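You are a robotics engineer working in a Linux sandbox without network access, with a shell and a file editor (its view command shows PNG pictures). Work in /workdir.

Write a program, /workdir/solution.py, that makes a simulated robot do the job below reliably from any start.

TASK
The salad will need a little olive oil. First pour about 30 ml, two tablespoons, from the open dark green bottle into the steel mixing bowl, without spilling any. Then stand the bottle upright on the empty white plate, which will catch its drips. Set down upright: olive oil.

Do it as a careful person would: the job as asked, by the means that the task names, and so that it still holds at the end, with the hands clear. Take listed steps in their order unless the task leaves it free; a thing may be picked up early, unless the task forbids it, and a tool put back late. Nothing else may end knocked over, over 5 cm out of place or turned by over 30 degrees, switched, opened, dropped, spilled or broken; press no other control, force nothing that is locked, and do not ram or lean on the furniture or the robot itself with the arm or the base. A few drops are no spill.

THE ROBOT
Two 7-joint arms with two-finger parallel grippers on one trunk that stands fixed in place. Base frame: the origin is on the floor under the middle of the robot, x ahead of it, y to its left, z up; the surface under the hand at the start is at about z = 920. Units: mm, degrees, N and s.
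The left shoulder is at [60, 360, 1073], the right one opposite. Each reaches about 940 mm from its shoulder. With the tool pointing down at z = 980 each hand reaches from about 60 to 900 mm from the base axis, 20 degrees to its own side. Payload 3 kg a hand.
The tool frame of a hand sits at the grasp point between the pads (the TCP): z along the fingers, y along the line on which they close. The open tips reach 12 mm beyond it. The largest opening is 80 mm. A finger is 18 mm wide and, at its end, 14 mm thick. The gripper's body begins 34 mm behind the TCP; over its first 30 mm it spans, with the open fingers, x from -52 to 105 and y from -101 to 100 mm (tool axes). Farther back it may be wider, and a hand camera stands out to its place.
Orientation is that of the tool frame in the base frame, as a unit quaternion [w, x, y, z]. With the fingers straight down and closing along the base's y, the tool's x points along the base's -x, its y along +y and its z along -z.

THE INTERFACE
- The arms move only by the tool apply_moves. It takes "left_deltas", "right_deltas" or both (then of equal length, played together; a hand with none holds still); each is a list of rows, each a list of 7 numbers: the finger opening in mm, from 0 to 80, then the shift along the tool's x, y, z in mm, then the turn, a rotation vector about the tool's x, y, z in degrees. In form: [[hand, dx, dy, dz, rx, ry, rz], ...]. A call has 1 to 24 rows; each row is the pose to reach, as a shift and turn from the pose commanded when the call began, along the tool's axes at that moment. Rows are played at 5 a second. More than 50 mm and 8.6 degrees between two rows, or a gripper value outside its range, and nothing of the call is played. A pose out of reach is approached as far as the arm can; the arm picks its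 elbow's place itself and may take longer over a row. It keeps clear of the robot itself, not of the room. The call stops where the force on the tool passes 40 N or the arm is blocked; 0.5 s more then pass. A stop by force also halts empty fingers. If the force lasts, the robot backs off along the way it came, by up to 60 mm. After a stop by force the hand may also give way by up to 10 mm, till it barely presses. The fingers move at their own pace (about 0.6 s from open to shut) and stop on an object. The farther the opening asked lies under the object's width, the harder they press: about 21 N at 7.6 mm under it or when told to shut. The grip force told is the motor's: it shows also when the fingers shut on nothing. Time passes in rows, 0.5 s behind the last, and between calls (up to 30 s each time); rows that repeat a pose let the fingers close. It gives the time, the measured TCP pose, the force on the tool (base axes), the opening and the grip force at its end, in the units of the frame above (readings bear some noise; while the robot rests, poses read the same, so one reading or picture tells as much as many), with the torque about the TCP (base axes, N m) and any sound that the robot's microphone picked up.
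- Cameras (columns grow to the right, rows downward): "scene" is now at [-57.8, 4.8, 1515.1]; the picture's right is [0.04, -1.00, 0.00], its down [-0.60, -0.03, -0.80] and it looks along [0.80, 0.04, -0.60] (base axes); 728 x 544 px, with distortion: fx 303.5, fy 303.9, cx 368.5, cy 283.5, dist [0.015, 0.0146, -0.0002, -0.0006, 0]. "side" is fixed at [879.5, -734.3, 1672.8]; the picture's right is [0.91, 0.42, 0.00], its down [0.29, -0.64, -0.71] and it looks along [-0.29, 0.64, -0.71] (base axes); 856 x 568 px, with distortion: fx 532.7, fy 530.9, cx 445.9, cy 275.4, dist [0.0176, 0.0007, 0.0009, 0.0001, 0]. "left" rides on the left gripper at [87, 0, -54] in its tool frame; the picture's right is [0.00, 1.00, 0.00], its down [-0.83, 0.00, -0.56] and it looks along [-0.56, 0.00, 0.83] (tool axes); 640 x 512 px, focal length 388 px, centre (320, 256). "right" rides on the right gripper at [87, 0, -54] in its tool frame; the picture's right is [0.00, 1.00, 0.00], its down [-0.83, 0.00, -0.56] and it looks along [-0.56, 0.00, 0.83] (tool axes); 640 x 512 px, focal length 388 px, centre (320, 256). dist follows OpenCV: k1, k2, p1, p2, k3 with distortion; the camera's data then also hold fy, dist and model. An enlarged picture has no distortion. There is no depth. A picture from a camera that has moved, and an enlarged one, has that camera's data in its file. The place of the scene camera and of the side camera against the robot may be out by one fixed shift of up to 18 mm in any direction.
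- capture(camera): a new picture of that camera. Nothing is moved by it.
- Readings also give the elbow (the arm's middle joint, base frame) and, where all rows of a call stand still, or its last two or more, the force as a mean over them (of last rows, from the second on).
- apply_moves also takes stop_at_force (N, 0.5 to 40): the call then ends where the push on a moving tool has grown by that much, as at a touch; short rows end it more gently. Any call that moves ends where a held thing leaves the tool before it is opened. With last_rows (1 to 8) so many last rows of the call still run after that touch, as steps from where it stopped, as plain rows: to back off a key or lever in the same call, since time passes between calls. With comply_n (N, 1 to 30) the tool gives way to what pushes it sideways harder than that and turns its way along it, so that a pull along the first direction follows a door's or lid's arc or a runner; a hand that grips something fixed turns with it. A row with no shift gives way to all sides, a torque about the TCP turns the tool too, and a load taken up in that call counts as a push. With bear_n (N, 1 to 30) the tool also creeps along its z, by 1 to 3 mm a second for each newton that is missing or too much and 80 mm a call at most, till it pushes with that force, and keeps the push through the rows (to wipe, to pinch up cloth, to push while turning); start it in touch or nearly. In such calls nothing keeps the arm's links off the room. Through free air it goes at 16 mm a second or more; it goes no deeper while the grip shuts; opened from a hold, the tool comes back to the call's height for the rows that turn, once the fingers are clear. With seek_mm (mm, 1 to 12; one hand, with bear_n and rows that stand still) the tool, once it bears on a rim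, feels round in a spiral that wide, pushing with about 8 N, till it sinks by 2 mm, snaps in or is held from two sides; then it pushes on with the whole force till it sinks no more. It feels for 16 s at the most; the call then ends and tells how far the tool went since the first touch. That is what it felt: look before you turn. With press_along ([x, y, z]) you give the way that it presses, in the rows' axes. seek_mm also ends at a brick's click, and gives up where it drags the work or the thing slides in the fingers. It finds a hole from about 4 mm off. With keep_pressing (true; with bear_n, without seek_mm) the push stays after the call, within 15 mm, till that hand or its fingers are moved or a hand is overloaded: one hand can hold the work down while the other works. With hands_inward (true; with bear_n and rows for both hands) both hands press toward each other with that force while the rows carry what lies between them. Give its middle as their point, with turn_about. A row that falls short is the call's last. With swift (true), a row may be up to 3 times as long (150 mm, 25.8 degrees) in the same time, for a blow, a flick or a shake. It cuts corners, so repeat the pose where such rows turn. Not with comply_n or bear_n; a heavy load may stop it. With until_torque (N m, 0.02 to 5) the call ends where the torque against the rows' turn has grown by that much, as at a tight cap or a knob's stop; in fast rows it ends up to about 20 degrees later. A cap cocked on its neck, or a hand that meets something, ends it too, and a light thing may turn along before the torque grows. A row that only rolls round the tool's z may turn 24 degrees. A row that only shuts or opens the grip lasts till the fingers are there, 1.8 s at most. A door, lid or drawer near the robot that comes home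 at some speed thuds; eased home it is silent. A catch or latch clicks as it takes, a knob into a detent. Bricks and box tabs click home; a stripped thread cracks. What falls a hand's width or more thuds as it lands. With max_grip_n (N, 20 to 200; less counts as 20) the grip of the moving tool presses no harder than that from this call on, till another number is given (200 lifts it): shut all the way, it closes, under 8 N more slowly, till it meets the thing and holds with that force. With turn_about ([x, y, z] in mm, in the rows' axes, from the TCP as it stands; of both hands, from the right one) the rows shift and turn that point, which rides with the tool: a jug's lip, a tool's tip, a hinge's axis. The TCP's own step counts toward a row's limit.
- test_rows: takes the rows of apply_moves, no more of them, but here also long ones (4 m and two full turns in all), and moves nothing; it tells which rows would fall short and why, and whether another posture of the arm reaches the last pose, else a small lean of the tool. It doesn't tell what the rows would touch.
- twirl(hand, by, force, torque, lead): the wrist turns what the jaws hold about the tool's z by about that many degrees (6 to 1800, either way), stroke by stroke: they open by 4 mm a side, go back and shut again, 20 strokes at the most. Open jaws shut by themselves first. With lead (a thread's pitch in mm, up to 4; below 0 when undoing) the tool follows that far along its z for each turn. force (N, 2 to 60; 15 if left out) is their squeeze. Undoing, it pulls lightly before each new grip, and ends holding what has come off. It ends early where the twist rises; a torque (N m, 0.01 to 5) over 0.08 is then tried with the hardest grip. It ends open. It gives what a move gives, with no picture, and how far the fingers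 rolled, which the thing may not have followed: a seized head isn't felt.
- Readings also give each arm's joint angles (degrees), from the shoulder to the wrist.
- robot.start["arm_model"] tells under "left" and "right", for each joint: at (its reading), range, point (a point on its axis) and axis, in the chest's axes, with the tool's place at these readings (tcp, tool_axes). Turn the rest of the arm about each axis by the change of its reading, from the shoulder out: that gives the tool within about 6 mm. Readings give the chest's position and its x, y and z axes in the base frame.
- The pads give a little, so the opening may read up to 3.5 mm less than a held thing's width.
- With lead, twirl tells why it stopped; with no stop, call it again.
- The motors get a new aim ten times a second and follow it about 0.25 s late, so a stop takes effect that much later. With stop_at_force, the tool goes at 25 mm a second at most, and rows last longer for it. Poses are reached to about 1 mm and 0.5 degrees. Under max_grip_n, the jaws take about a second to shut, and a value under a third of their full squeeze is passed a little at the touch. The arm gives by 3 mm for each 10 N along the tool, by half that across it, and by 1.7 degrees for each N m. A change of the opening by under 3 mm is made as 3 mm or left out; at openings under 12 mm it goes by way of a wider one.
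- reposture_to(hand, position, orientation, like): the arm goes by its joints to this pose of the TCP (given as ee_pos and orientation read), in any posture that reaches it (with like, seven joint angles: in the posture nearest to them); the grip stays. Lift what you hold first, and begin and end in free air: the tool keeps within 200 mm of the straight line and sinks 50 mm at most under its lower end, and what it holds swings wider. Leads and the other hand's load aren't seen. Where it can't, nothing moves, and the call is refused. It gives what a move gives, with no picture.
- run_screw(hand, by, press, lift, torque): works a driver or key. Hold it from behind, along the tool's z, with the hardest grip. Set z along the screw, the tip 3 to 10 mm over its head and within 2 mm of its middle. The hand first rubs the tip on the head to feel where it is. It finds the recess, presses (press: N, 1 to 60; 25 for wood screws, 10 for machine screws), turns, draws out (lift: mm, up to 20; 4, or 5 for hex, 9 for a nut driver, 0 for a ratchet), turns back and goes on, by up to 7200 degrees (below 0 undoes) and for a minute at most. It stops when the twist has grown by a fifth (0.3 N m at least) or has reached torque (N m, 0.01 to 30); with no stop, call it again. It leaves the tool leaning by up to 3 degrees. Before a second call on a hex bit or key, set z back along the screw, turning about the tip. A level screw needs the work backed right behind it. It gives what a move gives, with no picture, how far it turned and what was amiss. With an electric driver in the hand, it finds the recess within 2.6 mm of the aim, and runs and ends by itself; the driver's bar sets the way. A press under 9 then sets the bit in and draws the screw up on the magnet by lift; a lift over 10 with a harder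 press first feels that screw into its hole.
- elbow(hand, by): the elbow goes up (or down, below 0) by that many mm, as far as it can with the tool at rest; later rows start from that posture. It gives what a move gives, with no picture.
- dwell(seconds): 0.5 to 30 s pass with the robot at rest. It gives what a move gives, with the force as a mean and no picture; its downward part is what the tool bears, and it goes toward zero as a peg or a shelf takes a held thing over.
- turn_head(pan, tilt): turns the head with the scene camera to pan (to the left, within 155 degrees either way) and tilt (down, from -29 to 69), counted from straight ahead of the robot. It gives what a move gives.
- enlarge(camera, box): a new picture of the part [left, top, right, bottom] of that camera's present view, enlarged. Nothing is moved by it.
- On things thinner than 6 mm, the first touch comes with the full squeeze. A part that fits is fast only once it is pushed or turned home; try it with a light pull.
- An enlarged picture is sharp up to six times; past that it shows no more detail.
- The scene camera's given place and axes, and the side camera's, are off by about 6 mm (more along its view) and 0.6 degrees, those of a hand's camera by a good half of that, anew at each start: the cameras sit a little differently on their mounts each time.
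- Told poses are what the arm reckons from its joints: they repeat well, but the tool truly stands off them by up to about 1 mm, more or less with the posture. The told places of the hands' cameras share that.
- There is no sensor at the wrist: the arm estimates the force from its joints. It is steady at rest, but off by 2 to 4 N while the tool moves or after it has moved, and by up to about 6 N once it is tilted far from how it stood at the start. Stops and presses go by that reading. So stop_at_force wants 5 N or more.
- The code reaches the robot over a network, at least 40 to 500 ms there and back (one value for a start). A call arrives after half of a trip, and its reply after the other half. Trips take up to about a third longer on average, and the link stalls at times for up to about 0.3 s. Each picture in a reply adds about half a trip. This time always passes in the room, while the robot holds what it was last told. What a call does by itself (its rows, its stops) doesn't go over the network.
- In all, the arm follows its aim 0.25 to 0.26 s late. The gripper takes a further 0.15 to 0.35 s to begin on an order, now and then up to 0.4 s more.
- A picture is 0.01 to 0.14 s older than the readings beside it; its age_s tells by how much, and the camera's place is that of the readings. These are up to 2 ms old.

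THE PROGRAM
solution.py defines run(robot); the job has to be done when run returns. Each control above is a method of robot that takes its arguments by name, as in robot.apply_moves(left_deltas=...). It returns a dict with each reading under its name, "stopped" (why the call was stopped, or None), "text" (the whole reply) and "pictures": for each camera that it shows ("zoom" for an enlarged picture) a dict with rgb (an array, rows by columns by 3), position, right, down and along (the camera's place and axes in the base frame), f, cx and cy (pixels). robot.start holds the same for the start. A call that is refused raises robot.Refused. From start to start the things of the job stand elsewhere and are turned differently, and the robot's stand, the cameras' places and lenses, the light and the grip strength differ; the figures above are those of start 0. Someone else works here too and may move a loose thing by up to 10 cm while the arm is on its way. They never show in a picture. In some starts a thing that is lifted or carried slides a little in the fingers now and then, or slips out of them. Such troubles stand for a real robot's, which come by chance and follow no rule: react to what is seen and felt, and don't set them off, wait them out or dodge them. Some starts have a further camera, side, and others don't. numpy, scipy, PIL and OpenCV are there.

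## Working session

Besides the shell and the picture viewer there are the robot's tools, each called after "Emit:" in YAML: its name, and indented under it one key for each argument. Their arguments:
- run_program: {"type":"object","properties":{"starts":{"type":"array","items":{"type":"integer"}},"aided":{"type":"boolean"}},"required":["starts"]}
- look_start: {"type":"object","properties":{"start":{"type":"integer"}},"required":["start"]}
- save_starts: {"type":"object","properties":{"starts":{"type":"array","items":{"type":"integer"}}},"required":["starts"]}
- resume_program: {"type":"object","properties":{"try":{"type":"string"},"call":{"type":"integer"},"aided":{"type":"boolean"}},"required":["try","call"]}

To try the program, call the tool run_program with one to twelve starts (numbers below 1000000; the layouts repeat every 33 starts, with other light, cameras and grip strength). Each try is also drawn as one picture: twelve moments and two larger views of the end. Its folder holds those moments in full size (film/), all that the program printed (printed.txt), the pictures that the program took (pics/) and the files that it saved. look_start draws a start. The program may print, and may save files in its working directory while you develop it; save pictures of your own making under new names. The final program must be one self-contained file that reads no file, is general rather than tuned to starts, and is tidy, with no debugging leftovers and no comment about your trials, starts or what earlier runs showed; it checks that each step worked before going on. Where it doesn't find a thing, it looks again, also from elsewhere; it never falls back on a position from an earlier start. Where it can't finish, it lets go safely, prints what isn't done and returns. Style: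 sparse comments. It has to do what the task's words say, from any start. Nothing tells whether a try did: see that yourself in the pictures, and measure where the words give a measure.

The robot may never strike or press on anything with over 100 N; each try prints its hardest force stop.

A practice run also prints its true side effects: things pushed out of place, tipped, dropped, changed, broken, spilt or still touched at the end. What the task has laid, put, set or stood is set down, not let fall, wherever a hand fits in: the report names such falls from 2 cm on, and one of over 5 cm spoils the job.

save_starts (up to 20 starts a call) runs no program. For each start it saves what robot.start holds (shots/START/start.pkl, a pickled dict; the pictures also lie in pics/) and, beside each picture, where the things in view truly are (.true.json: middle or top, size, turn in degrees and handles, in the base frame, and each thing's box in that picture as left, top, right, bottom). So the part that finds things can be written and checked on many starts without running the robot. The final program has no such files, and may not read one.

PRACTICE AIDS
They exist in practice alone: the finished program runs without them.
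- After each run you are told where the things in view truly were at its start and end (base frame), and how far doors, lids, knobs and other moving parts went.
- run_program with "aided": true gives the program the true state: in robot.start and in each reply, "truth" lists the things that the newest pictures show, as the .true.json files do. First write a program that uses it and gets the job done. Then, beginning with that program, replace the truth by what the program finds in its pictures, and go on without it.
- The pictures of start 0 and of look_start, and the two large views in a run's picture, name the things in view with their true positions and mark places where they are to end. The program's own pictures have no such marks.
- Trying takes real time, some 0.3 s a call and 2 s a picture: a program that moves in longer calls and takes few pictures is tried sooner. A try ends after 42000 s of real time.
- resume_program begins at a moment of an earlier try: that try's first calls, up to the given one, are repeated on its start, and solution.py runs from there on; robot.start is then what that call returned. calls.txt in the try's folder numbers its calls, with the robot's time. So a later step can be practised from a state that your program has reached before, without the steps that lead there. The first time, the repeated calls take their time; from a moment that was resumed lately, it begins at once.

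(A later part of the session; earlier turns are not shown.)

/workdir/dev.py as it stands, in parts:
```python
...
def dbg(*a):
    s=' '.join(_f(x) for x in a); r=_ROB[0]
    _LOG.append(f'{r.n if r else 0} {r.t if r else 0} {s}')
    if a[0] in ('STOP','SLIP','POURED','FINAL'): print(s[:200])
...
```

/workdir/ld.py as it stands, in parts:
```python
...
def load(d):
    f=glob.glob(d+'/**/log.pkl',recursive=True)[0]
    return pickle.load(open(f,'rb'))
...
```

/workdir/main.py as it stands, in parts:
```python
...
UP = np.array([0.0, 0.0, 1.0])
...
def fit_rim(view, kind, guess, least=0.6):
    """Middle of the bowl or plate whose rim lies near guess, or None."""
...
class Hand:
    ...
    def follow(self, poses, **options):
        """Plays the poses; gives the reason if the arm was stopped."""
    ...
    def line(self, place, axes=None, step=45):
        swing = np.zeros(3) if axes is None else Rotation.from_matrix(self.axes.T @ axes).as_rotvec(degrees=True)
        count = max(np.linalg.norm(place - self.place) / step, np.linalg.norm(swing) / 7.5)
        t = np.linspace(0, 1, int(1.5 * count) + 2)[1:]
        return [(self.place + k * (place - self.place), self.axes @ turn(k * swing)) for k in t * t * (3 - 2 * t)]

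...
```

```bash
cd /workdir && wc -l main.py dev.py && cat build.sh && cat dev.py && sed -n 1,420p main.py
```

```text
  787 main.py
   30 dev.py
  817 total
#!/bin/sh
if [ "$1" = final ]; then grep -v '^\s*dbg(' main.py > solution.py; else cat main.py dev.py $1 > solution.py; fi
python3 -c "import ast;ast.parse(open('solution.py').read())"

_LOG=[]; _ROB=[None]; _VERB=('FOUND','STOP','SLIP','stage','hold','OIL','POURED','END','FINAL','down','test','mount')
def _f(a):
    if isinstance(a,np.ndarray): return np.array2string(a,precision=2,suppress_small=True,max_line_width=300)
    if isinstance(a,(float,np.floating)): return f'{a:.2f}'
    if isinstance(a,list): return '['+', '.join(_f(x) for x in a)+']'
    return str(a)
def dbg(*a):
    s=' '.join(_f(x) for x in a); r=_ROB[0]
    _LOG.append(f'{r.n if r else 0} {r.t if r else 0} {s}')
    if a[0] in ('STOP','SLIP','POURED','FINAL'): print(s[:200])
class _Proxy:
    def __init__(s,r): s.r=r; s.start=r.start; s.Refused=r.Refused; s.n=0; s.t=0; s.calls=[]
    def __getattr__(s,k):
        f=getattr(s.r,k)
        def g(**kw):
            rep=f(**kw); s.n+=1; s.t=rep.get('time',s.t)
            s.calls.append((s.n,k,kw,{a:b for a,b in rep.items() if a!='pictures'}))
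            if k in('apply_moves','reposture_to') and 'left_deltas' not in kw: _LOG.append(f'{s.n} {s.t}   q {rep["right_joint angles"]} F {rep["right_ft_force"]}')
            for o in rep.get('truth',[]):
                if k=='capture' and 'olive' in o['name']: _LOG.append(f'{s.n} {s.t}   truth {o["centre"]} {o["tilt"]}')
            return rep
        return g
_run=run
def run(robot):
    import pickle,traceback
    p=_Proxy(robot); _ROB[0]=p; del _LOG[:]
    try: _run(p)
    except Exception: traceback.print_exc()
    open('log.txt','w').write('\n'.join(_LOG)+'\n'); pickle.dump(p.calls,open('calls.pkl','wb'))
"""Pours 30 ml of olive oil into the mixing bowl, then stands the bottle on the plate.

The right hand carries the bottle. The left hand's camera watches the pool in the bowl
and reads the oil level in the bottle before and after. Units: mm, degrees, ml.
"""
import cv2
import numpy as np
from scipy.ndimage import gaussian_filter1d, map_coordinates, maximum_filter
from scipy.spatial.transform import Rotation

WANTED_ML = 30.0
ENOUGH_ML = 26.5

UP = np.array([0.0, 0.0, 1.0])
COUNTER = 920.0
WORK_AREA = (300, 1080, -560, 560)

BOTTLE_WALL = np.array([(0, 33.3), (4.4, 38.7), (133, 38.7), (151.3, 35.9), (167.5, 26),
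                        (177.8, 15.8), (185.5, 13.5), (228, 13.5)])  # height, outer radius
BOTTLE_HEIGHT = 228.0
OIL_RADIUS, OIL_FLOOR = 36.0, 6.9
RIMS = {'bowl': (114.5, 69.0), 'plate': (105.0, 25.0)}  # radius, height
PLATE_WELL = 6.0
POOL_RADII, POOL_ML = (0, 47, 52, 55.5, 58.5, 70), (0, 13, 20, 29, 38, 80)

RIGHT_SHOULDER = np.array([60.0, -360.0, 1073.0])
WRIST_HIGH = [10.0, 10.0, 20.0, 110.0, -115.0, 65.0, -55.0]  # joint angles for a level hand
STATION = np.array([720.0, -120.0, 1210.0])  # where the oil level is read
AXIS_AHEAD = 6.5  # of the TCP; any nearer and the bottle meets the palm
CAMERA_PLACE = np.array([87.0, 0.0, -54.0])
CAMERA_AXES = np.array([[0, 1, 0], [-0.8263, 0, -0.5632], [-0.5632, 0, 0.8263]])
FINGER_EDGES = np.array([  # of the white part of a fully open finger, in tool axes
    [(9, 64.1, -18.8), (9, 55.3, -5.8)], [(9, 54, -5.6), (9, 53.9, 7.8)],
    [(9, 53.5, 9.5), (9, 48.9, 9.6)], [(9, 48.9, 9.6), (9, 49, -5.6)],
    [(9, 47.7, -5.8), (-9, 47.7, -5.9)], [(-9, 47.7, -5.9), (-9, 52.5, -15.7)]])


class Failure(Exception):
    pass


# Geometry

def unit(v):
    return v / np.linalg.norm(v, axis=-1, keepdims=True)


def flat(v):
    return v * np.array([1.0, 1.0, 0.0])


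def gap(a, b):
    return np.linalg.norm(flat(a - b))


def bearing(v):
    return np.degrees(np.arctan2(v[1], v[0]))


def heading(yaw):
    yaw = np.radians(yaw)
    return np.stack([np.cos(yaw), np.sin(yaw), 0 * yaw], -1)


def ring(count):
    return heading(np.arange(count) * 360 / count)


def turn(degrees):
    return Rotation.from_rotvec(degrees, degrees=True).as_matrix()


def level_axes(yaw, tilt=0.0):
    """Tool axes for level fingers, camera on top, rolled to the left by tilt."""
    z = heading(yaw)
    return np.c_[UP, np.cross(z, UP), z] @ turn([0, 0, -tilt])


def camera_pose(eye, yaw, pitch):
    """Tool pose with the camera at eye, below the hand, and the fingers pitched down."""
    axes = turn(yaw * UP) @ turn([0, 90 + pitch, 0])
    return np.array(eye, float) - axes @ CAMERA_PLACE, axes


def around(place, reach):
    return place[0] - reach, place[0] + reach, place[1] - reach, place[1] + reach


# Pictures

def sample(image, uv):
    return map_coordinates(image, [uv[..., 1], uv[..., 0]], order=1, cval=np.nan)


def fall(image, uv):
    """How steeply the image falls, per pixel, along lines sampled every half pixel."""
    return -2 * gaussian_filter1d(sample(image, uv), 1.6, axis=1, order=1, mode='nearest', truncate=3)


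def seen_mean(values, share):
    """Mean over the last axis; 0 where less than that share of it is in the picture."""
    seen = np.isfinite(values)
    mean = np.where(seen, values, 0).sum(-1) / np.maximum(seen.sum(-1), 1)
    return mean * (seen.mean(-1) >= share)


def robust_fit(terms, values, width):
    """Least squares that ignores outliers; also gives the share of values that fit."""
    weight = np.ones(len(values))
    for scale in (8, 4, 2, 1, 1, 1):
        fit = np.linalg.lstsq(terms * weight[:, None], values * weight, rcond=None)[0]
        miss = values - terms @ fit
        weight = 1 / (1 + (miss / (scale * width)) ** 2)
    return fit, np.mean(np.abs(miss) < 1.5 * width)


class View:
    """A picture with its camera; mount corrects the camera's place and turn in its own axes."""

    def __init__(self, picture, mount=np.zeros(6)):
        axes = np.array([picture[k] for k in ('right', 'down', 'along')], float)
        self.eye = np.asarray(picture['position'], float) + mount[:3] @ axes
        self.axes = turn(mount[3:]).T @ axes
        self.focal = np.array([picture['f'], picture.get('fy', picture['f'])], float)
        self.centre = np.array([picture['cx'], picture['cy']]) - 0.5
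        self.dist = picture.get('dist', (0, 0))
        self.red, self.green, self.blue = cv2.split(np.log(picture['rgb'].astype(np.float32) + 12))
        self.light = (self.red + self.green + self.blue) / 3
        self.olive = self.green - self.blue

    def pixel(self, points):
        q = (points - self.eye) @ self.axes.T
        n = q[..., :2] / np.maximum(q[..., 2:], 1)
        r2 = np.minimum((n ** 2).sum(-1, keepdims=True), 4)
        return n * (1 + self.dist[0] * r2 + self.dist[1] * r2 ** 2) * self.focal + self.centre

    def at(self, image, points):
        return sample(image, self.pixel(points))

    def scale(self, point):
        return self.focal[0] / max((point - self.eye) @ self.axes[2], 1)

    def edge(self, points, tangents):
        """Pixels of points on an outline, and the outline's normals in the picture."""
        uv = self.pixel(points)
        return uv, unit(self.pixel(points + 0.1 * tangents) - uv + 1e-9)[:, ::-1] * [-1, 1]


# Outlines: outline(params) gives pixels and outward normals; strength(uv) rates edges
# along lines of pixels that cross the outline outward.

def outline_slopes(outline, params):
    uv, normal = outline(params)
    moved = [outline(params + 0.02 * d)[0] for d in np.eye(len(params))]
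    return uv, normal, np.stack([((m - uv) * normal).sum(1) / 0.02 for m in moved], 1)


def search_outline(outline, params, offsets, strength):
    """Of params plus each offset, those that lay the outline on the strongest edges."""
    uv, normal, slope = outline_slopes(outline, params)
    shifts = offsets @ slope.T
    reach = np.ceil(min(np.abs(shifts).max(), 90)) + 3
    steps = np.arange(-reach, reach + 0.1, 0.5)
    rating = np.nan_to_num(strength(uv[:, None] + steps[:, None] * normal[:, None]))
    rating = gaussian_filter1d(rating, 2, axis=1)
    index = np.clip(np.round(2 * (shifts + reach)).astype(int), 0, len(steps) - 1)
    return params + offsets[np.argmax(rating[np.arange(len(uv)), index].sum(1))]


def nearest_peak(rating, steps, reach):
    rows, last = np.arange(len(rating)), len(steps) - 2
    best = np.clip(np.argmax(rating * np.exp(-0.5 * (steps / reach) ** 2), 1), 1, last)
    for _ in range(3):
        best = np.clip(best + np.argmax([rating[rows, best + k] for k in (-1, 0, 1)], 0) - 1, 1, last)
    a, b, c = (rating[rows, best + k] for k in (-1, 0, 1))
    return steps[best] + np.clip(0.25 * (c - a) / np.maximum(2 * b - a - c, 1e-6), -0.3, 0.3), b


def fit_outline(outline, start, spread, strength, reaches, least):
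    """The parameters that lay the outline on nearby edges, and which of its points found one."""
    start, spread = np.array(start, float), np.array(spread, float)
    params = start.copy()
    for reach in reaches:
        uv, normal, slope = outline_slopes(outline, params)
        slope *= spread
        steps = np.arange(-reach - 3, reach + 3.1, 0.5)
        rating = strength(uv[:, None] + steps[:, None] * normal[:, None])
        seen = np.isfinite(rating[:, len(steps) // 2])
        shift, height = nearest_peak(np.nan_to_num(rating), steps, reach)
        trust = np.clip(height / least - 0.5, 0, 1) * seen
        move = np.zeros(len(params))
        for width in np.array([1, 0.6, 0.35, 0.25, 0.25]) * max(reach, 4):
            weight = trust / (1 + ((shift - slope @ move) / width) ** 2) ** 2 / 4
            move = np.linalg.solve(slope.T * weight @ slope + np.eye(len(params)),
                                   slope.T * weight @ shift - (params - start) / spread)
        params += move * spread
    on_edge = (np.abs(shift - slope @ move) < max(0.4 * reach, 1.2)) * trust
    return params, np.where(seen, on_edge, np.nan)


def camera_mount(views):
    """How a hand's camera sits off its told place, judged by the open fingers; None if unclear."""
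    light = np.min([v.light for v in views], 0)
    edges = (np.r_[FINGER_EDGES, FINGER_EDGES[:, ::-1] * [1, -1, 1]] - CAMERA_PLACE) @ CAMERA_AXES.T
    span = edges[:, 1] - edges[:, 0]
    points = (edges[:, :1] + span[:, None] * np.linspace(0.15, 0.85, 8)[:, None]).reshape(-1, 3)
    ahead = points + 0.01 * np.repeat(span, 8, 0)

    def outline(shift, axes=np.eye(3)):
        uv, further = [q[..., :2] / q[..., 2:] * views[0].focal + views[0].centre
                       for q in ((points - shift) @ axes, (ahead - shift) @ axes)]
        return uv, unit(further - uv)[..., ::-1] * [-1, 1]

    shifts = np.mgrid[-9:9.1:1, -9:9.1:1, -18:18.1:2].reshape(3, -1).T
    uv, normal = outline(shifts[:, None])
    contrast = sample(light, uv - 3 * normal) - sample(light, uv + 3 * normal)
    guess = shifts[np.argmax(np.nan_to_num(np.clip(contrast, -0.5, 0.5)).sum(1))]
    mount, on_edge = fit_outline(lambda p: outline(p[:3], turn(p[3:])), [*guess, 0, 0, 0],
                                 [4, 4, 4, 0.3, 0.3, 1.5], lambda uv: fall(light, uv), [6, 4, 4, 4], 0.06)
    return mount if seen_mean(on_edge, 0.5) > 0.55 else None


# Finding things

def counter_grid(area, step):
    x, y = np.meshgrid(np.arange(area[0], area[1], step), np.arange(area[2], area[3], step))
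    return np.stack([x, y, np.full(x.shape, COUNTER)], -1)


def best_places(score, grid, least):
    top = (score == maximum_filter(score, 7)) & (score > least)
    return grid[top][np.argsort(-score[top])[:3]]


def fit_rim(view, kind, guess, least=0.6):
    """Middle of the bowl or plate whose rim lies near guess, or None."""
    radius, height = RIMS[kind]
    spokes, scale = ring(120), view.scale(guess)

    def outline(p):
        return view.edge(np.array([p[0], p[1], COUNTER + height]) + p[2] * spokes, np.cross(UP, spokes))

    def against_counter(uv):
        return np.maximum(fall(view.light, uv) - 0.08, 0)

    def against_anything(uv):
        return np.abs(fall(view.light, uv))

    reaches = np.maximum(np.array([14, 7, 3.5, 2.3]) * scale, [4, 3, 3, 2.5])
    p, _ = fit_outline(outline, [guess[0], guess[1], radius], [30, 30, 1], against_counter, reaches, 0.08)
    p, on_edge = fit_outline(outline, p, [2, 2, 1], against_anything, reaches[[-1, -1]], 0.05)
    dbg('  rim', kind, p, seen_mean(on_edge, 0.45))
    if seen_mean(on_edge, 0.45) > least and abs(p[2] / radius - 1) < 0.04:
        return np.array([p[0], p[1], COUNTER])
    return None


def find_rim(view, kind, area):
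    radius, height = RIMS[kind]
    grid, spokes = counter_grid(area, 8), ring(32)
    middle = grid[:, :, None] + height * UP
    inner = np.fmax(*[view.at(view.light, middle + (radius - d) * spokes) for d in (3, 10)])
    outer = view.at(view.light, middle + (radius + 10) * spokes)
    score = seen_mean(np.clip((inner - outer) / 0.6, -0.5, 1), 0.5)
    disc = (ring(24)[:, None] * np.linspace(0.2, 0.9, 6)[:, None]).reshape(-1, 3)
    for guess in best_places(score, grid, 0.25):
        place = fit_rim(view, kind, guess)
        if place is not None:
            inside = view.at(view.light, place + height * UP + radius * disc)
            uneven = np.subtract(*np.nanpercentile(inside, [85, 35]))
            if uneven < 0.2 if kind == 'plate' else uneven > 0.13:
                return place
    return None


def bottle_outline(view, foot):
    """Both sides of the upright bottle, and the near arc of its foot."""
    h = np.arange(6, BOTTLE_HEIGHT - 2, 2.0)
    r = np.interp(h, *BOTTLE_WALL.T)
    slope = np.gradient(r, h)
    to_eye = view.eye - foot
    grazing = np.degrees(np.arccos(np.clip((r - slope * (h - to_eye[2])) / gap(view.eye, foot), -1, 1)))
    out = heading(bearing(to_eye) + np.r_[grazing, -grazing])
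    sides = foot + np.outer(np.r_[h, h], UP) + np.r_[r, r][:, None] * out
    along = unit(np.cross(out - np.outer(np.r_[slope, slope], UP), sides - view.eye))
    out = heading(bearing(to_eye) + np.linspace(-70, 70, 30))
    return view.edge(np.r_[sides, foot + 3.5 * UP + 37.8 * out], np.r_[along, np.cross(UP, out)])


def glass_edges(view, wall):
    """Rates the glass's outer edge; one with more glass beyond it (wall pixels wide) counts less."""
    olive = cv2.GaussianBlur(view.olive, (0, 0), 1.2)

    def along(values):
        return gaussian_filter1d(values, 1.5, axis=0, truncate=2)

    def strength(uv):
        outward = 2 * (uv[:, 1:2] - uv[:, :1])
        edge = np.hypot(along(fall(view.olive, uv)), along(fall(view.light, uv)) / 2)
        beyond = along(sample(olive, uv + 3.5 * outward) - sample(olive, uv + (wall + 4) * outward))
        return np.minimum(edge, 0.08 + edge / 10) / (1 + (np.nan_to_num(beyond) / 0.1) ** 2)
    return strength


def fit_bottle(view, guess, depth, aside, height):
    """Foot of the upright bottle within those distances of guess, and the share of outline found."""
    away = unit(flat(guess - view.eye))
    axes = np.array([away, np.cross(UP, away), UP])
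    strength = glass_edges(view, 3 * view.scale(guess + 110 * UP))

    def outline(foot):
        return bottle_outline(view, foot)

    box = np.mgrid[-1:1:41j, -1:1:31j, -1:1:9j].reshape(3, -1).T
    foot = search_outline(outline, guess, box * [depth, aside, height] @ axes, strength)
    foot = search_outline(outline, foot, box * [depth / 3, aside / 2, height / 3] @ axes, strength)
    foot, on_edge = fit_outline(outline, foot, [5, 5, 2], strength, [5, 4, 4], 0.03)
    return foot, seen_mean(on_edge, 0.25)


def green_fill(view, feet):
    """How well green glass fills the bottle's outline, for each place of its foot."""
    olive, warm = [c - np.median(c[::4, ::4]) for c in (view.olive, view.red - view.green)]
    green = np.clip((cv2.blur(olive - 2 * np.maximum(warm, 0), (3, 3)) - 0.06) / 0.25, 0, 1)
    h = np.r_[np.linspace(8, 62, 5), 85, 115, np.linspace(140, 218, 6)]
    r = np.interp(h, *BOTTLE_WALL.T)[:, None]
    side = unit(np.cross(UP, feet - view.eye + 1e-6))[..., None, :]

    def band(offset):
        return view.at(green, feet[..., None, :] + np.outer(h, UP) + side * offset)

    inside = (band(-0.7 * r) + band(0 * r) + band(0.7 * r)) / 3
    label = (h > 70) & (h < 130)
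    inside[..., label] = np.maximum(inside[..., label], 0.5)
    return seen_mean(inside - np.fmax(band(-r - 9), band(r + 9)), 0.6)


def find_bottle(view, area, base=0.0):
    """Foot of the bottle standing that high above the counter, or None."""
    grid = counter_grid(area, 6) + base * UP
    for guess in best_places(green_fill(view, grid), grid, 0.45):
        foot, quality = fit_bottle(view, guess + 12 * unit(flat(guess - view.eye)), 36, 10, 4)
        dbg('  bottle', foot, quality)
        if quality > 0.55:
            return flat(foot) + guess[2] * UP
    return None


def find(view, kind, area=WORK_AREA):
    return find_bottle(view, area) if kind == 'bottle' else find_rim(view, kind, area)


def rim_pattern(view, bowl):
    """The picture round the bowl's rim; it stays the same while the bowl does."""
    band = ring(90)[:, None] * np.arange(96, 134, 2.0)[:, None]
    return np.nan_to_num(view.at(view.light, bowl + RIMS['bowl'][1] * UP + band)).ravel()


# Measuring oil

def oil_in_bottle(view, foot):
    """Millilitres in the upright bottle, seen from the side just above its foot; None if unclear."""
    across, heights = np.arange(-52, 52.1, 0.2), np.arange(-14, 80.1, 0.2)
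    plane = foot + heights[:, None, None] * UP + across[:, None] * unit(np.cross(UP, foot - view.eye))
    blue, green = [np.nan_to_num(view.at(c, plane), nan=np.median(c)) for c in (view.blue, view.green)]
    glass = np.clip((green - blue - np.median((green - blue)[:20]))[100:200], 0, 0.3).mean(0)
    x = across - across[np.argmax(np.convolve(glass, np.ones(387), 'same'))]
    x, blue, green = x[abs(x) < 28], blue[:, abs(x) < 28], green[:, abs(x) < 28]
    eye = view.eye[2] - foot[2]

    def level(image, low, high, radius):
        """Height of a level circle whose near arc is the sharpest rise between low and high."""
        rise = gaussian_filter1d(cv2.blur(image, (7, 1)), 2.5, axis=0, order=1)
        profile = np.median(gaussian_filter1d(rise, 4, axis=0), 1)
        near = abs(heights - heights[np.argmax(profile * (heights > low) * (heights < high))]) < 3
        weight = np.maximum(rise[near], 0) ** 4 + 1e-12
        nearer = np.sqrt(radius ** 2 - x ** 2) / gap(view.eye, foot)
        arc = eye + (heights[near] @ weight / weight.sum(0) - eye) * (1 - nearer)
        fit, share = robust_fit(np.c_[np.ones(len(x)), x], arc, 0.2)
        dbg('  level', fit, share)
        return fit[0] if share > 0.6 else np.nan

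    bottom = level(-blue, -12, 12, BOTTLE_WALL[0, 1])
    depth = level(green, bottom + 15, bottom + 76, OIL_RADIUS) - bottom - OIL_FLOOR
    return depth * np.pi * OIL_RADIUS ** 2 / 1000 if depth > 5 else None


class Pool:
    """The oil in the bowl, told from the steel by its change of colour."""

    angles, radii = np.linspace(-95, 95, 39), np.arange(0.25, 80, 0.5)

    def __init__(self, view, bowl):
        self.dry = self.colour(view, bowl)

    def colour(self, view, bowl):
        spokes = heading(bearing(bowl - view.eye) + self.angles)
        points = bowl + 5 * UP + spokes[:, None] * self.radii[:, None]
        return np.nan_to_num(view.at(cv2.blur(view.olive, (3, 3)), points))

    def millilitres(self, view, bowl):
        change = self.colour(view, bowl) - self.dry
        wet = change - np.median(change[:, -16:]) > 0.2
        shore = self.radii[np.argmax(np.cumsum((wet - 0.4) * (self.radii + 10), 1), 1)]
        covered = np.average(wet[:, self.radii < 47].mean(0), weights=self.radii[self.radii < 47])
        circle, share = robust_fit(np.c_[np.ones(len(shore)), heading(self.angles)[:, :2]], shore, 0.8)
        dbg('  pool', covered, np.median(shore), circle, share)
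        if covered < 0.85:
            return covered * POOL_ML[1]
        return np.interp(circle[0], POOL_RADII, POOL_ML)


# The robot

class Hand:
    def __init__(self, robot, name):
        self.robot, self.name = robot, name
        self.opening = 80.0
        self.mount = np.zeros(6)
        self.note(robot.start)
```

```bash
cd /workdir && sed -n 420,1100p main.py
```

```text
        self.note(robot.start)

    def note(self, reply):
        w, x, y, z = reply[self.name + '_orientation']
        self.place = np.array(reply[self.name + '_ee_pos'], float)
        self.axes = Rotation.from_quat([x, y, z, w]).as_matrix()
        self.width = reply[self.name + '_width']
        self.time = reply['time']
        return reply

    def rows(self, poses):
        return [[self.opening, *(self.axes.T @ (place - self.place)).tolist(),
                 *Rotation.from_matrix(self.axes.T @ axes).as_rotvec(degrees=True).tolist()]
                for place, axes in poses]

    def play(self, rows, **options):
        return self.note(self.robot.apply_moves(**{self.name + '_deltas': rows}, **options))['stopped']

    def follow(self, poses, **options):
        """Plays the poses; gives the reason if the arm was stopped."""
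        for i in range(0, len(poses), 24):
            stopped = self.play(self.rows(poses[i:i + 24]), **options)
            if stopped:
                dbg('STOP', self.name, stopped)
                return stopped
        return None

    def line(self, place, axes=None, step=45):
        swing = np.zeros(3) if axes is None else Rotation.from_matrix(self.axes.T @ axes).as_rotvec(degrees=True)
        count = max(np.linalg.norm(place - self.place) / step, np.linalg.norm(swing) / 7.5)
        t = np.linspace(0, 1, int(1.5 * count) + 2)[1:]
        return [(self.place + k * (place - self.place), self.axes @ turn(k * swing)) for k in t * t * (3 - 2 * t)]

    def travel(self, poses):
        """Goes through free air; any stop ends the job."""
        stopped = self.follow(poses)
        dbg('go', self.name, self.place, self.place - poses[-1][0], Rotation.from_matrix(self.axes.T @ poses[-1][1]).magnitude() * 57.3)
        if stopped:
            raise Failure(f'the {self.name} arm was stopped: {stopped}')

    def go(self, place, axes=None, step=45):
        self.travel(self.line(place, axes, step))

    def reach(self, place, axes, step=35):
        """Like go, and makes sure that the hand arrives."""
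        for _ in range(3):
            self.go(place, axes, step)
            if np.linalg.norm(self.place - place) < 4 and np.trace(self.axes.T @ axes) > 2.998:
                return
        raise Failure(f'the {self.name} hand cannot reach its place')

    def can_reach(self, poses):
        reply = self.robot.test_rows(**{self.name + '_deltas': self.rows(poses)})
        dbg('test', {k: v for k, v in reply.items() if k in ('text', 'stopped')}, list(reply))
        return True

    def roll(self, degrees):
        if self.play([[self.opening, 0, 0, 0, 0, 0, degrees]]):
            raise Failure('the wrist was stopped')

    def grip(self, opening):
        self.opening = opening
        self.play([[opening, 0, 0, 0, 0, 0, 0]] * 4)

    def look(self):
        return View(self.note(self.robot.capture(camera=self.name))['pictures'][self.name], self.mount)

    def look_closely(self, view, point, reach):
        """Enlarges what lies within reach of the point in a view from the present pose."""
        half = reach * view.scale(point)
        size = np.array(view.light.shape[::-1])
        middle = np.clip(view.pixel(point), half, size - half)
        box = np.clip(np.r_[middle - half, middle + half], 0, np.r_[size, size]).round().astype(int)
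        return View(self.note(self.robot.enlarge(camera=self.name, box=box.tolist()))['pictures']['zoom'], self.mount)

    def calibrate(self):
        """Works out the camera's mount from the first picture and a new one, and gives that view."""
        pictures = [self.robot.start['pictures'][self.name],
                    self.robot.capture(camera=self.name)['pictures'][self.name]]
        mount = camera_mount([View(p) for p in pictures])
        dbg('mount', self.name, mount)
        if mount is not None:
            self.mount = mount
        return View(pictures[1], self.mount)


class Job:
    def __init__(self, robot):
        self.robot = robot
        self.left, self.right = Hand(robot, 'left'), Hand(robot, 'right')
        self.places = {}
        self.holding = False
        self.hang = 0.0  # how far the bottle's foot is under the TCP
        self.ahead = AXIS_AHEAD
        self.pool = None
        self.to_do = ['pouring the oil', 'standing the bottle on the plate']

    # Looking

    def park_left(self):
        self.left.go(*camera_pose([480, 380, 1360], -50, 80))

    def lookouts(self):
        """New views of the counter, from ever more places."""
        for camera in ('scene', 'side'):
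            if camera in self.robot.start['pictures']:
                yield View(self.robot.capture(camera=camera)['pictures'][camera])
        for eye, yaw in (([480, 380, 1360], -50), ([350, 330, 1380], -15), ([620, 450, 1370], -90)):
            self.left.go(*camera_pose(eye, yaw, 80))
            yield self.left.look()
        self.park_left()
        for pan in (-25, 25, 0):
            self.robot.turn_head(pan=pan, tilt=38)
            yield View(self.robot.capture(camera='scene')['pictures']['scene'])

    def locate(self, kind, *views):
        """Finds a thing in the given views, or else looks for it all round."""
        for source in (views, self.lookouts()):
            for view in source:
                place = find(view, kind)
                if place is not None:
                    self.places[kind] = place
                    dbg('FOUND', kind, place)
                    return place
        raise Failure(f'the {kind} was not found')

    def survey(self):
        self.right.go(np.array([500.0, -230.0, 1330.0]), turn([0, 180, 0]))
        self.park_left()
        right, left = self.right.calibrate(), self.left.calibrate()
        self.locate('bowl', right, left)
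        self.locate('plate', left, right)
        self.locate('bottle', left, right)
        x, y, z, w = Rotation.from_matrix(level_axes(-18)).as_quat().tolist()
        self.right.note(self.robot.reposture_to(hand='right', position=[660, -130, 1330],
                                                orientation=[w, x, y, z], like=WRIST_HIGH))

    def check_hold(self):
        """Sees how the bottle sits in the fingers, and gives the place of its foot."""
        hand = self.right
        for _ in range(2):
            view = hand.look()
            guess = hand.place + self.ahead * hand.axes[:, 2] - self.hang * UP
            foot, quality = max((fit_bottle(view, guess - drop * UP, 8, 4, 6) for drop in (0, 10, 20, 30)),
                                key=lambda fit: fit[1])
            dbg('hold', hand.axes.T @ (foot - hand.place), quality, hand.width)
            if quality > 0.4 and hand.width > 60:
                self.hang, self.ahead = hand.place[2] - foot[2], (foot - hand.place) @ hand.axes[:, 2]
                return foot
        return None

    # Picking up and setting down

    def plan_grasp(self, foot):
        """Tool axes and grip height that keep the hand and wrist clear of the bowl."""
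        options = []
        for rank, offset in enumerate((40, 30, 50, 20, 60)):
            axes = level_axes(bearing(foot - RIGHT_SHOULDER) - offset)
            _, aside, ahead = axes.T @ (self.places['bowl'] - foot)
            room = [np.hypot(max(ahead + 35, -length - ahead, 0), max(abs(aside) - width, 0)) - RIMS['bowl'][0]
                    for length, width in ((280, 101), (450, 50))]
            height = 124 if room[1] < 15 else 112 if room[0] < 15 else 102
            options.append((height + 4 * rank, height, axes))
        for _, height, axes in sorted(options, key=lambda option: option[0]):
            grasp = foot + height * UP
            if self.right.can_reach([(grasp - 160 * axes[:, 2], axes), (grasp, axes)]):
                return axes, height
        raise Failure('the bottle is out of reach')

    def back_off(self):
        hand = self.right
        hand.go(hand.place - 35 * hand.axes[:, 2], step=8)
        hand.go(hand.place - 70 * hand.axes[:, 2] + 50 * UP, step=30)

    def close_in(self, foot):
        """Brings the open fingers round the bottle, looking on the way; False if it is elsewhere."""
        hand, base = self.right, foot[2] - COUNTER
        axes, height = self.plan_grasp(foot)
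        forward = axes[:, 2]
        for back, lift, slack in ((230, 130, 45), (150, 0, 25), (65, 0, 10), (26, 0, 4)):
            goal = foot + (height + lift) * UP - back * forward
            if lift:
                hand.go(hand.place + max(goal[2] + 90 - hand.place[2], 0) * UP)
                hand.go(goal + 90 * UP, axes)
            hand.go(goal, axes, step=40 if back > 100 else 15)
            view = hand.look()
            if back > 100:
                seen = find_bottle(view, around(foot, 150), base)
            else:
                seen, quality = fit_bottle(view, foot, 12, 6, 3)
                dbg('  near', seen, quality)
                seen = flat(seen) + foot[2] * UP if quality > 0.45 else None
            dbg('stage', back, seen, None if seen is None else axes.T @ (seen - foot))
            if seen is None or gap(seen, foot) > slack:
                if not lift:
                    self.back_off()
                if seen is None:
                    self.locate('bottle', hand.look())
                else:
                    self.places['bottle'] = seen
                return False
            foot = self.places['bottle'] = seen
        self.hang, self.ahead = height, AXIS_AHEAD
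        hand.go(foot + height * UP - 24 * forward, axes, step=4)
        for _ in range(3):
            hand.follow(hand.line(foot + height * UP - AXIS_AHEAD * forward, axes, step=4), stop_at_force=8)
            seen = self.check_hold()
            if seen is None:
                break
            foot = self.places['bottle'] = flat(seen) + foot[2] * UP
            if self.ahead < AXIS_AHEAD + 2.5:
                return True
        self.back_off()
        return False

    def pick_up(self):
        hand = self.right
        for _ in range(10):
            if not self.close_in(self.places['bottle']):
                continue
            start, hang = hand.place, self.hang
            hand.grip(0.0)
            self.holding = True
            hand.follow(hand.line(start + 15 * UP, step=10))
            if self.check_hold() is not None and self.hang < hang + 7:
                hand.go(start + 125 * UP, step=30)
                return
            dbg('SLIP')
            hand.follow(hand.line(start + max(hand.place[2] - start[2] + hang - self.hang, 0) * -0 * UP, step=4), stop_at_force=7)
            self.let_go()
        raise Failure('the bottle could not be picked up')

    def let_go(self):
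        self.right.grip(80.0)
        self.holding = False
        self.back_off()

    def hover(self, spot, height):
        """Carries the bottle until its foot is that high over the spot."""
        axes = level_axes(bearing(spot - RIGHT_SHOULDER) - 40)
        self.right.reach(spot + (self.hang + height) * UP - self.ahead * axes[:, 2], axes)

    def set_down(self, spot):
        hand = self.right
        self.check_hold()
        self.hover(spot, 14)
        for _ in range(4):
            touched = hand.follow([(hand.place - d * UP, hand.axes) for d in np.arange(2, 21, 2)], stop_at_force=7)
            foot = self.check_hold()
            dbg('down', touched, foot)
            if touched if foot is None else foot[2] < spot[2] + (4 if touched else 2):
                self.places['bottle'] = spot if foot is None else flat(foot) + spot[2] * UP
                return self.let_go()
        raise Failure('the bottle found nothing to stand on')

    # Pouring

    def read_oil(self):
        """Millilitres in the bottle, or None if the level cannot be made out."""
        hand = self.right
        hand.reach(STATION, level_axes(-20))
        foot = self.check_hold()
        if foot is None:
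            raise Failure('the bottle is no longer upright in the hand')
        for yaw in (-85, -100, -72):
            self.left.go(*camera_pose(foot + 22 * UP - 350 * heading(yaw), yaw, 40))
            view = self.left.look()
            readings = [oil_in_bottle(self.left.look_closely(view, foot + 33 * UP, 58), foot) for _ in range(2)]
            dbg('OIL', readings)
            if None not in readings and abs(readings[0] - readings[1]) < 2:
                return np.mean(readings)
        return None

    def pouring_pose(self, tilt):
        bowl = self.places['bowl']
        yaw = bearing(bowl - RIGHT_SHOULDER) - 45
        _, right, forward = level_axes(yaw).T
        place = bowl + (BOTTLE_HEIGHT - self.hang + 22) * right - (self.ahead + 4) * forward
        return place + (185 + 60 * max(1 - tilt / 80, 0)) * UP, level_axes(yaw, tilt)

    def face_bowl(self):
        """Holds the bottle beside the bowl, with the left camera on it; gives that camera's view."""
        for _ in range(4):
            bowl = self.places['bowl']
            self.right.reach(*self.pouring_pose(0))
            toward = unit(flat(bowl - [560, 220, 0]))
            distance = max(gap(bowl, np.array([560, 220, 0])) - 170, 380)
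            self.left.go(*camera_pose(bowl - distance * toward + 370 * UP, bearing(toward), 62))
            view = self.left.look()
            seen = find(view, 'bowl')
            if seen is not None and gap(seen, bowl) < 20:
                self.places['bowl'] = seen
                return view
            self.park_left()
            self.locate('bowl', view)
        raise Failure('the bowl could not be kept in sight')

    def tip(self, start, end):
        tilts = np.linspace(start, end, int(abs(end - start) / 6) + 2)[1:]
        self.right.travel([self.pouring_pose(tilt) for tilt in tilts])

    def pour(self, tilt, target):
        """Tips the bottle on from tilt until the pool holds target; gives the last tilt and reading."""
        view = self.face_bowl()
        self.right.reach(*self.pouring_pose(0))
        self.tip(0, tilt)
        bowl, history, flowing = self.places['bowl'], [], False
        stepped, limit = self.left.time, tilt + 30
        while tilt < limit:
            close = self.left.look_closely(view, bowl + 40 * UP, 135)
            dbg('  same', np.corrcoef(rim_pattern(view, bowl), rim_pattern(close, bowl))[0, 1])
            if np.corrcoef(rim_pattern(view, bowl), rim_pattern(close, bowl))[0, 1] < 0.75:
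                break
            self.pool = self.pool or Pool(close, bowl)
            now, held = self.left.time, self.pool.millilitres(close, bowl)
            history.append((now, held))
            rate = max(held - np.interp(now - 2.5, *np.transpose(history)), 0) / 2.5
            dbg('POUR', now, tilt, held, rate)
            if flowing and held + min(rate, 3) >= target:
                break
            if not flowing and held > history[0][1] + 0.4:
                flowing, step, limit = True, 1.0, tilt + 5
            elif not flowing:
                step = 0.5 if now > stepped + 1.2 else 0
            else:
                step = 0.4 if now > stepped + 3 and rate < 0.9 else 0
            if step:
                self.right.roll(-step)
                tilt, stepped = tilt + step, now
        self.tip(tilt, 72)
        self.robot.dwell(seconds=2)  # the last drops fall into the bowl
        dbg('END', self.pool.millilitres(self.left.look_closely(view, self.places['bowl'] + 40 * UP, 135), self.places['bowl']))
        self.tip(72, 0)
        self.park_left()
        return tilt, history[-1][1] if history else 0.0

    def pour_oil(self):
        full = self.read_oil()
        tilt = 70.0 if full is None else min(100.0 - full / 17, 91.0)
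        tilt, held = self.pour(tilt, WANTED_ML)
        left = self.read_oil()
        dbg('POURED', full, left, full - left, held)
        self.to_do.pop(0)

    def stand_on_plate(self):
        for _ in range(4):
            eye = np.array([560.0, 500.0, 1370.0])
            self.left.go(*camera_pose(eye, bearing(self.places['plate'] - eye), 85))
            plate = self.locate('plate', self.left.look())
            self.hover(plate, 110)
            if fit_rim(self.left.look(), 'plate', plate, 0.5) is not None:
                break
        self.set_down(plate + PLATE_WELL * UP)
        self.right.go(self.right.place - 50 * self.right.axes[:, 2] + 90 * UP)
        foot = find_bottle(self.right.look(), around(plate, 120), PLATE_WELL)
        dbg('FINAL', foot, fit_rim(self.left.look(), 'plate', plate, 0.5))
        self.to_do.pop(0)


def run(robot):
    job = Job(robot)
    try:
        job.survey()
        job.pick_up()
        job.pour_oil()
        job.stand_on_plate()
    except (Failure, robot.Refused) as reason:
        print(f'Not done: {" and ".join(job.to_do)}, because {reason}.')
```

```bash
cd /workdir && python3 - <<'E'
s=open('main.py').read()
s=s.replace("""            hand.follow(hand.line(start + max(hand.place[2] - start[2] + hang - self.hang, 0) * -0 * UP, step=4), stop_at_force=7)
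""","""            hand.follow(hand.line(start, step=3), stop_at_force=7)
""")
s=s.replace("def fit_rim(view, kind, guess, least=0.6):","def fit_rim(view, kind, guess, least=0.5):")
s=s.replace("dbg('POURED', full, left, full - left, held)","dbg('POURED', full, left, None if None in (full, left) else full - left, held)")
open('main.py','w').write(s)
E
./build.sh; ls runs | tail -5
```

```text
006_start9
007_start1
007_start12
007_start3
008_start2
```

Emit:
run_program:
  starts: [33]
  aided: true

```text
start 33: the program ran to its end; ended at 16 s after 10 calls; force stops 0; side effects: none; picture: runs/009_start33/film.png
truly, at the start (base frame, mm): olive oil bottle middle [730.0, -113.0, 1034.0], turned 112.0 degrees; steel mixing bowl middle [730.0, -333.0, 955.0], turned -4.0 degrees; salad plate middle [747.0, 207.0, 932.0], turned -72.0 degrees
truly, at the end (base frame, mm): olive oil bottle middle [730.0, -113.0, 1034.0], turned 112.0 degrees; steel mixing bowl middle [730.0, -333.0, 955.0], turned -4.0 degrees; salad plate middle [747.0, 207.0, 932.0], turned -72.0 degrees; top end island unit drawer middle [657.0, -160.0, 788.0], slid to 0.0 (shut 0.0, open 475.0)
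truly, parts that move: top end island unit drawer slides from 0 (shut) to 475 (open) mm: 0 at the start, 0 to 0 on the way, 0 at the end
Traceback (most recent call last):
  File "solution.py", line 815, in run
    try: _run(p)
         ~~~~^^^
  File "solution.py", line 783, in run
    job.pick_up()
    ~~~~~~~~~~~^^
  File "solution.py", line 638, in pick_up
    if not self.close_in(self.places['bottle']):
           ~~~~~~~~~~~~~^^^^^^^^^^^^^^^^^^^^^^^
  File "solution.py", line 605, in close_in
    view = hand.look()
  File "solution.py", line 485, in look
    return View(self.note(self.robot.capture(camera=self.name))['pictures'][self.name], self.mount)
                ~~~~~~~~~^^^^^^^^^^^^^^^^^^^^^^^^^^^^^^^^^^^^^^
  File "solution.py", line 423, in note
    w, x, y, z = reply[self.name + '_orientation']
                 ~~~~~^^^^^^^^^^^^^^^^^^^^^^^^^^^^
KeyError: 'right_orientation'
```

```bash
cd /workdir && cat runs/009_start33/log.txt | cut -c1-600; python3 - <<'E'
import pickle
c=pickle.load(open('runs/009_start33/calls.pkl','rb'))
for n,k,kw,r in c:
    if k in('capture','test_rows','reposture_to'): print(n,k,list(r), r['text'][:900]); print()
E
```

```text
1 1.9   q [8.2, -14.3, 6.9, 95.8, 1.6, 98.3, 15.1] F [-0.3, 0.2, 0.6]
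1 1.9 go right [ 499.8 -229.4 1330.5] [-0.2  0.6  0.5] 0.16
2 5.0 go left [ 540.6  307.4 1321.5] [-0.5   0.22 -0.43] 0.21
3 5.0   truth [730.0, -113.0, 1034.0] 0
3 5.0 mount right [-0.04  1.68  2.72  0.02  0.03 -0.19]
4 5.0   truth [730.0, -113.0, 1034.0] 0
4 5.0 mount left [ 1.89  1.76  0.49  0.04 -0.04  0.14]
4 5.0   rim bowl [ 731.27 -333.98  115.08] 1.00
4 5.0 FOUND bowl [ 731.27 -333.98  920.  ]
4 5.0   rim plate [749.45 203.53 106.83] 1.00
4 5.0 FOUND plate [749.45 203.53 920.  ]
4 5.0   bottle [ 732.48 -118.28  918.69] 0.89
4 5.0 FOUND bottle [ 732.48 -118.28  920.  ]
5 10.4   q [16.2, -6.9, 12.8, 113.7, -103.5, 49.0, -67.7] F [-0.7, 0.7, 0.5]
6 10.4 test {'stopped': None, 'text': 'every row is in reach'} [stopped, text, every row is in reach, truth, pictures]
7 11.8   q [16.1, -7.1, 12.7, 113.8, -103.8, 48.3, -67.4] F [-1.1, 1.2, 0.4]
7 11.8 go right [ 659.9 -130.2 1329.8] [ 0.1 -0.3 -0.1] 0.50
8 14.1   q [30.9, -11.2, 21.1, 129.2, -95.6, 72.3, -59.7] F [-1.1, 0.4, -2.0]
8 14.1 go right [ 517.2  -37.7 1241.9] [ 0.54  1.05 -0.1 ] 0.13
9 15.7   q [30.8, -4.1, 22.8, 133.8, -99.5, 76.7, -48.5] F [-1.9, 1.8, -1.5]
9 15.7 go right [ 516.8  -39.1 1152.1] [ 0.14 -0.35  0.1 ] 0.13
10 15.7   truth [730.0, -113.0, 1034.0] 0
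3 capture ['stopped', 'text', 'taken', 'truth'] taken

4 capture ['stopped', 'text', 'taken', 'truth'] taken

5 reposture_to ['stopped', 'text', 'time', 'left_ee_pos', 'left_orientation', 'left_ft_force', 'left_moment', 'left_width', 'left_gripper_force', 'left_joint angles', 'left_elbow', 'right_ee_pos', 'right_orientation', 'right_ft_force', 'right_moment', 'right_width', 'right_gripper_force', 'right_joint angles', 'right_elbow', 'chest position', 'chest axes', 'head pan, tilt', 'truth'] time: 10.4
left_ee_pos: [540.4, 307.2, 1321.6]
left_orientation: [0.08, 0.422, 0.902, -0.036]
left_ft_force: [-0.4, 1.2, 1.2]
left_moment: [-0.25, 0.04, -0.17]
left_width: 80.0
left_gripper_force: 0.2
left_joint angles: [17.8, -16.0, -11.8, 100.8, 3.6, 87.5, -43.8]
left_elbow: [55.9, 379.1, 1398.9]
right_ee_pos: [659.8, -129.9, 1329.9]
right_orientation: [0.113, 0.699, -0.112, 0.697]
right_ft_force: [-0.7, 0.7, 0.5]
right_moment: [0.05, 0.11, 0.19]
right_width: 80.0
right_gripper_force: 0.1
right_joint angles: [16.2, -6.9, 12.8, 113.7, -103.5, 49.0, -67.7]
right_elbow: [95.0, -331.0, 1396.0]
chest position: [0.0, 0.1, 1073.0]
chest axes: [[1.0, 0.0, 0.0001], [0.0, 1.0, 0.0], [-0.0001, 0.0, 1.0]]
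head pan, tilt: [3.6, 33.5]

6 test_rows ['stopped', 'text', 'every row is in reach', 'truth'] every row is in reach

10 capture ['stopped', 'text', 'taken', 'truth'] taken
```

```bash
cd /workdir && ls runs/009_start33/pics; cat runs/009_start33/pics/010_right.json | cut -c1-900; cat runs/009_start33/calls.txt | cut -c1-150; ls runs/007_start1/pics | head -30; grep -n "zoom" runs/007_start1/calls.txt | head -3; grep -n enlarge runs/007_start1/calls.txt | head -5
```

```text
000_left.json
000_left.png
000_right.json
000_right.png
000_scene.json
000_scene.png
000_side.json
000_side.png
003_right.json
003_right.png
005_left.json
005_left.png
012_right.json
012_right.png
1 1.9 s apply_moves
2 5.0 s apply_moves
3 5.4 s capture
4 6.1 s capture
5 10.4 s reposture_to
6 10.7 s test_rows
7 11.8 s apply_moves
8 14.1 s apply_moves
9 15.7 s apply_moves
10 16.1 s capture
000_left.json
000_left.png
000_right.json
000_right.png
000_scene.json
000_scene.png
000_side.json
000_side.png
002_left.json
002_left.png
006_right.json
006_right.png
008_right.json
008_right.png
011_right.json
011_right.png
013_right.json
013_right.png
015_right.json
015_right.png
020_right.json
020_right.png
022_right.json
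022_right.png
025_right.json
025_right.png
027_right.json
027_right.png
029_right.json
029_right.png
32:32 41.3 s enlarge
38:38 50.6 s enlarge
43:43 55.4 s enlarge
48:48 60.0 s enlarge
53:53 64.7 s enlargecat: runs/009_start33/pics/010_right.json: No such file or directory
```

```bash
cd /workdir && cat runs/009_start33/pics/012_right.json | tr -d '\n ' | cut -c1-700; echo; f=$(ls runs/007_start1/pics/*zoom.json | head -1); cat $f | tr -d '\n ' | cut -c1-700; python3 - <<'E'
import pickle
d=pickle.load(open('/workdir/shots/0/start.pkl','rb'))
print({k:(v if k!='rgb' else 0) for k,v in d['pictures']['left'].items()})
E
```

```text
{"position":[465.7,-20.4,1239.0],"right":[-0.3469,-0.9379,-0.0018],"down":[-0.526,0.1962,-0.8275],"along":[0.7765,-0.2862,-0.5614],"f":388.2,"cx":320.0,"cy":256.0,"age_s":0.019}

{"position":[618.3,259.1,1145.9],"right":[0.9863,0.1596,-0.0422],"down":[0.0708,-0.1782,0.9815],"along":[0.1491,-0.971,-0.187],"f":1656.2,"cx":288.0,"cy":162.1,"age_s":0.052}
{'position': array([ 513.2,  118.6, 1313.6]), 'right': array([ 6.e-04,  1.e+00, -5.e-04]), 'down': array([ 8.262e-01, -2.000e-04,  5.634e-01]), 'along': array([ 5.634e-01, -7.000e-04, -8.262e-01]), 'f': 388.2, 'cx': 320.0, 'cy': 256.0, 'age_s': 0.037, 'rgb': 0}
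```

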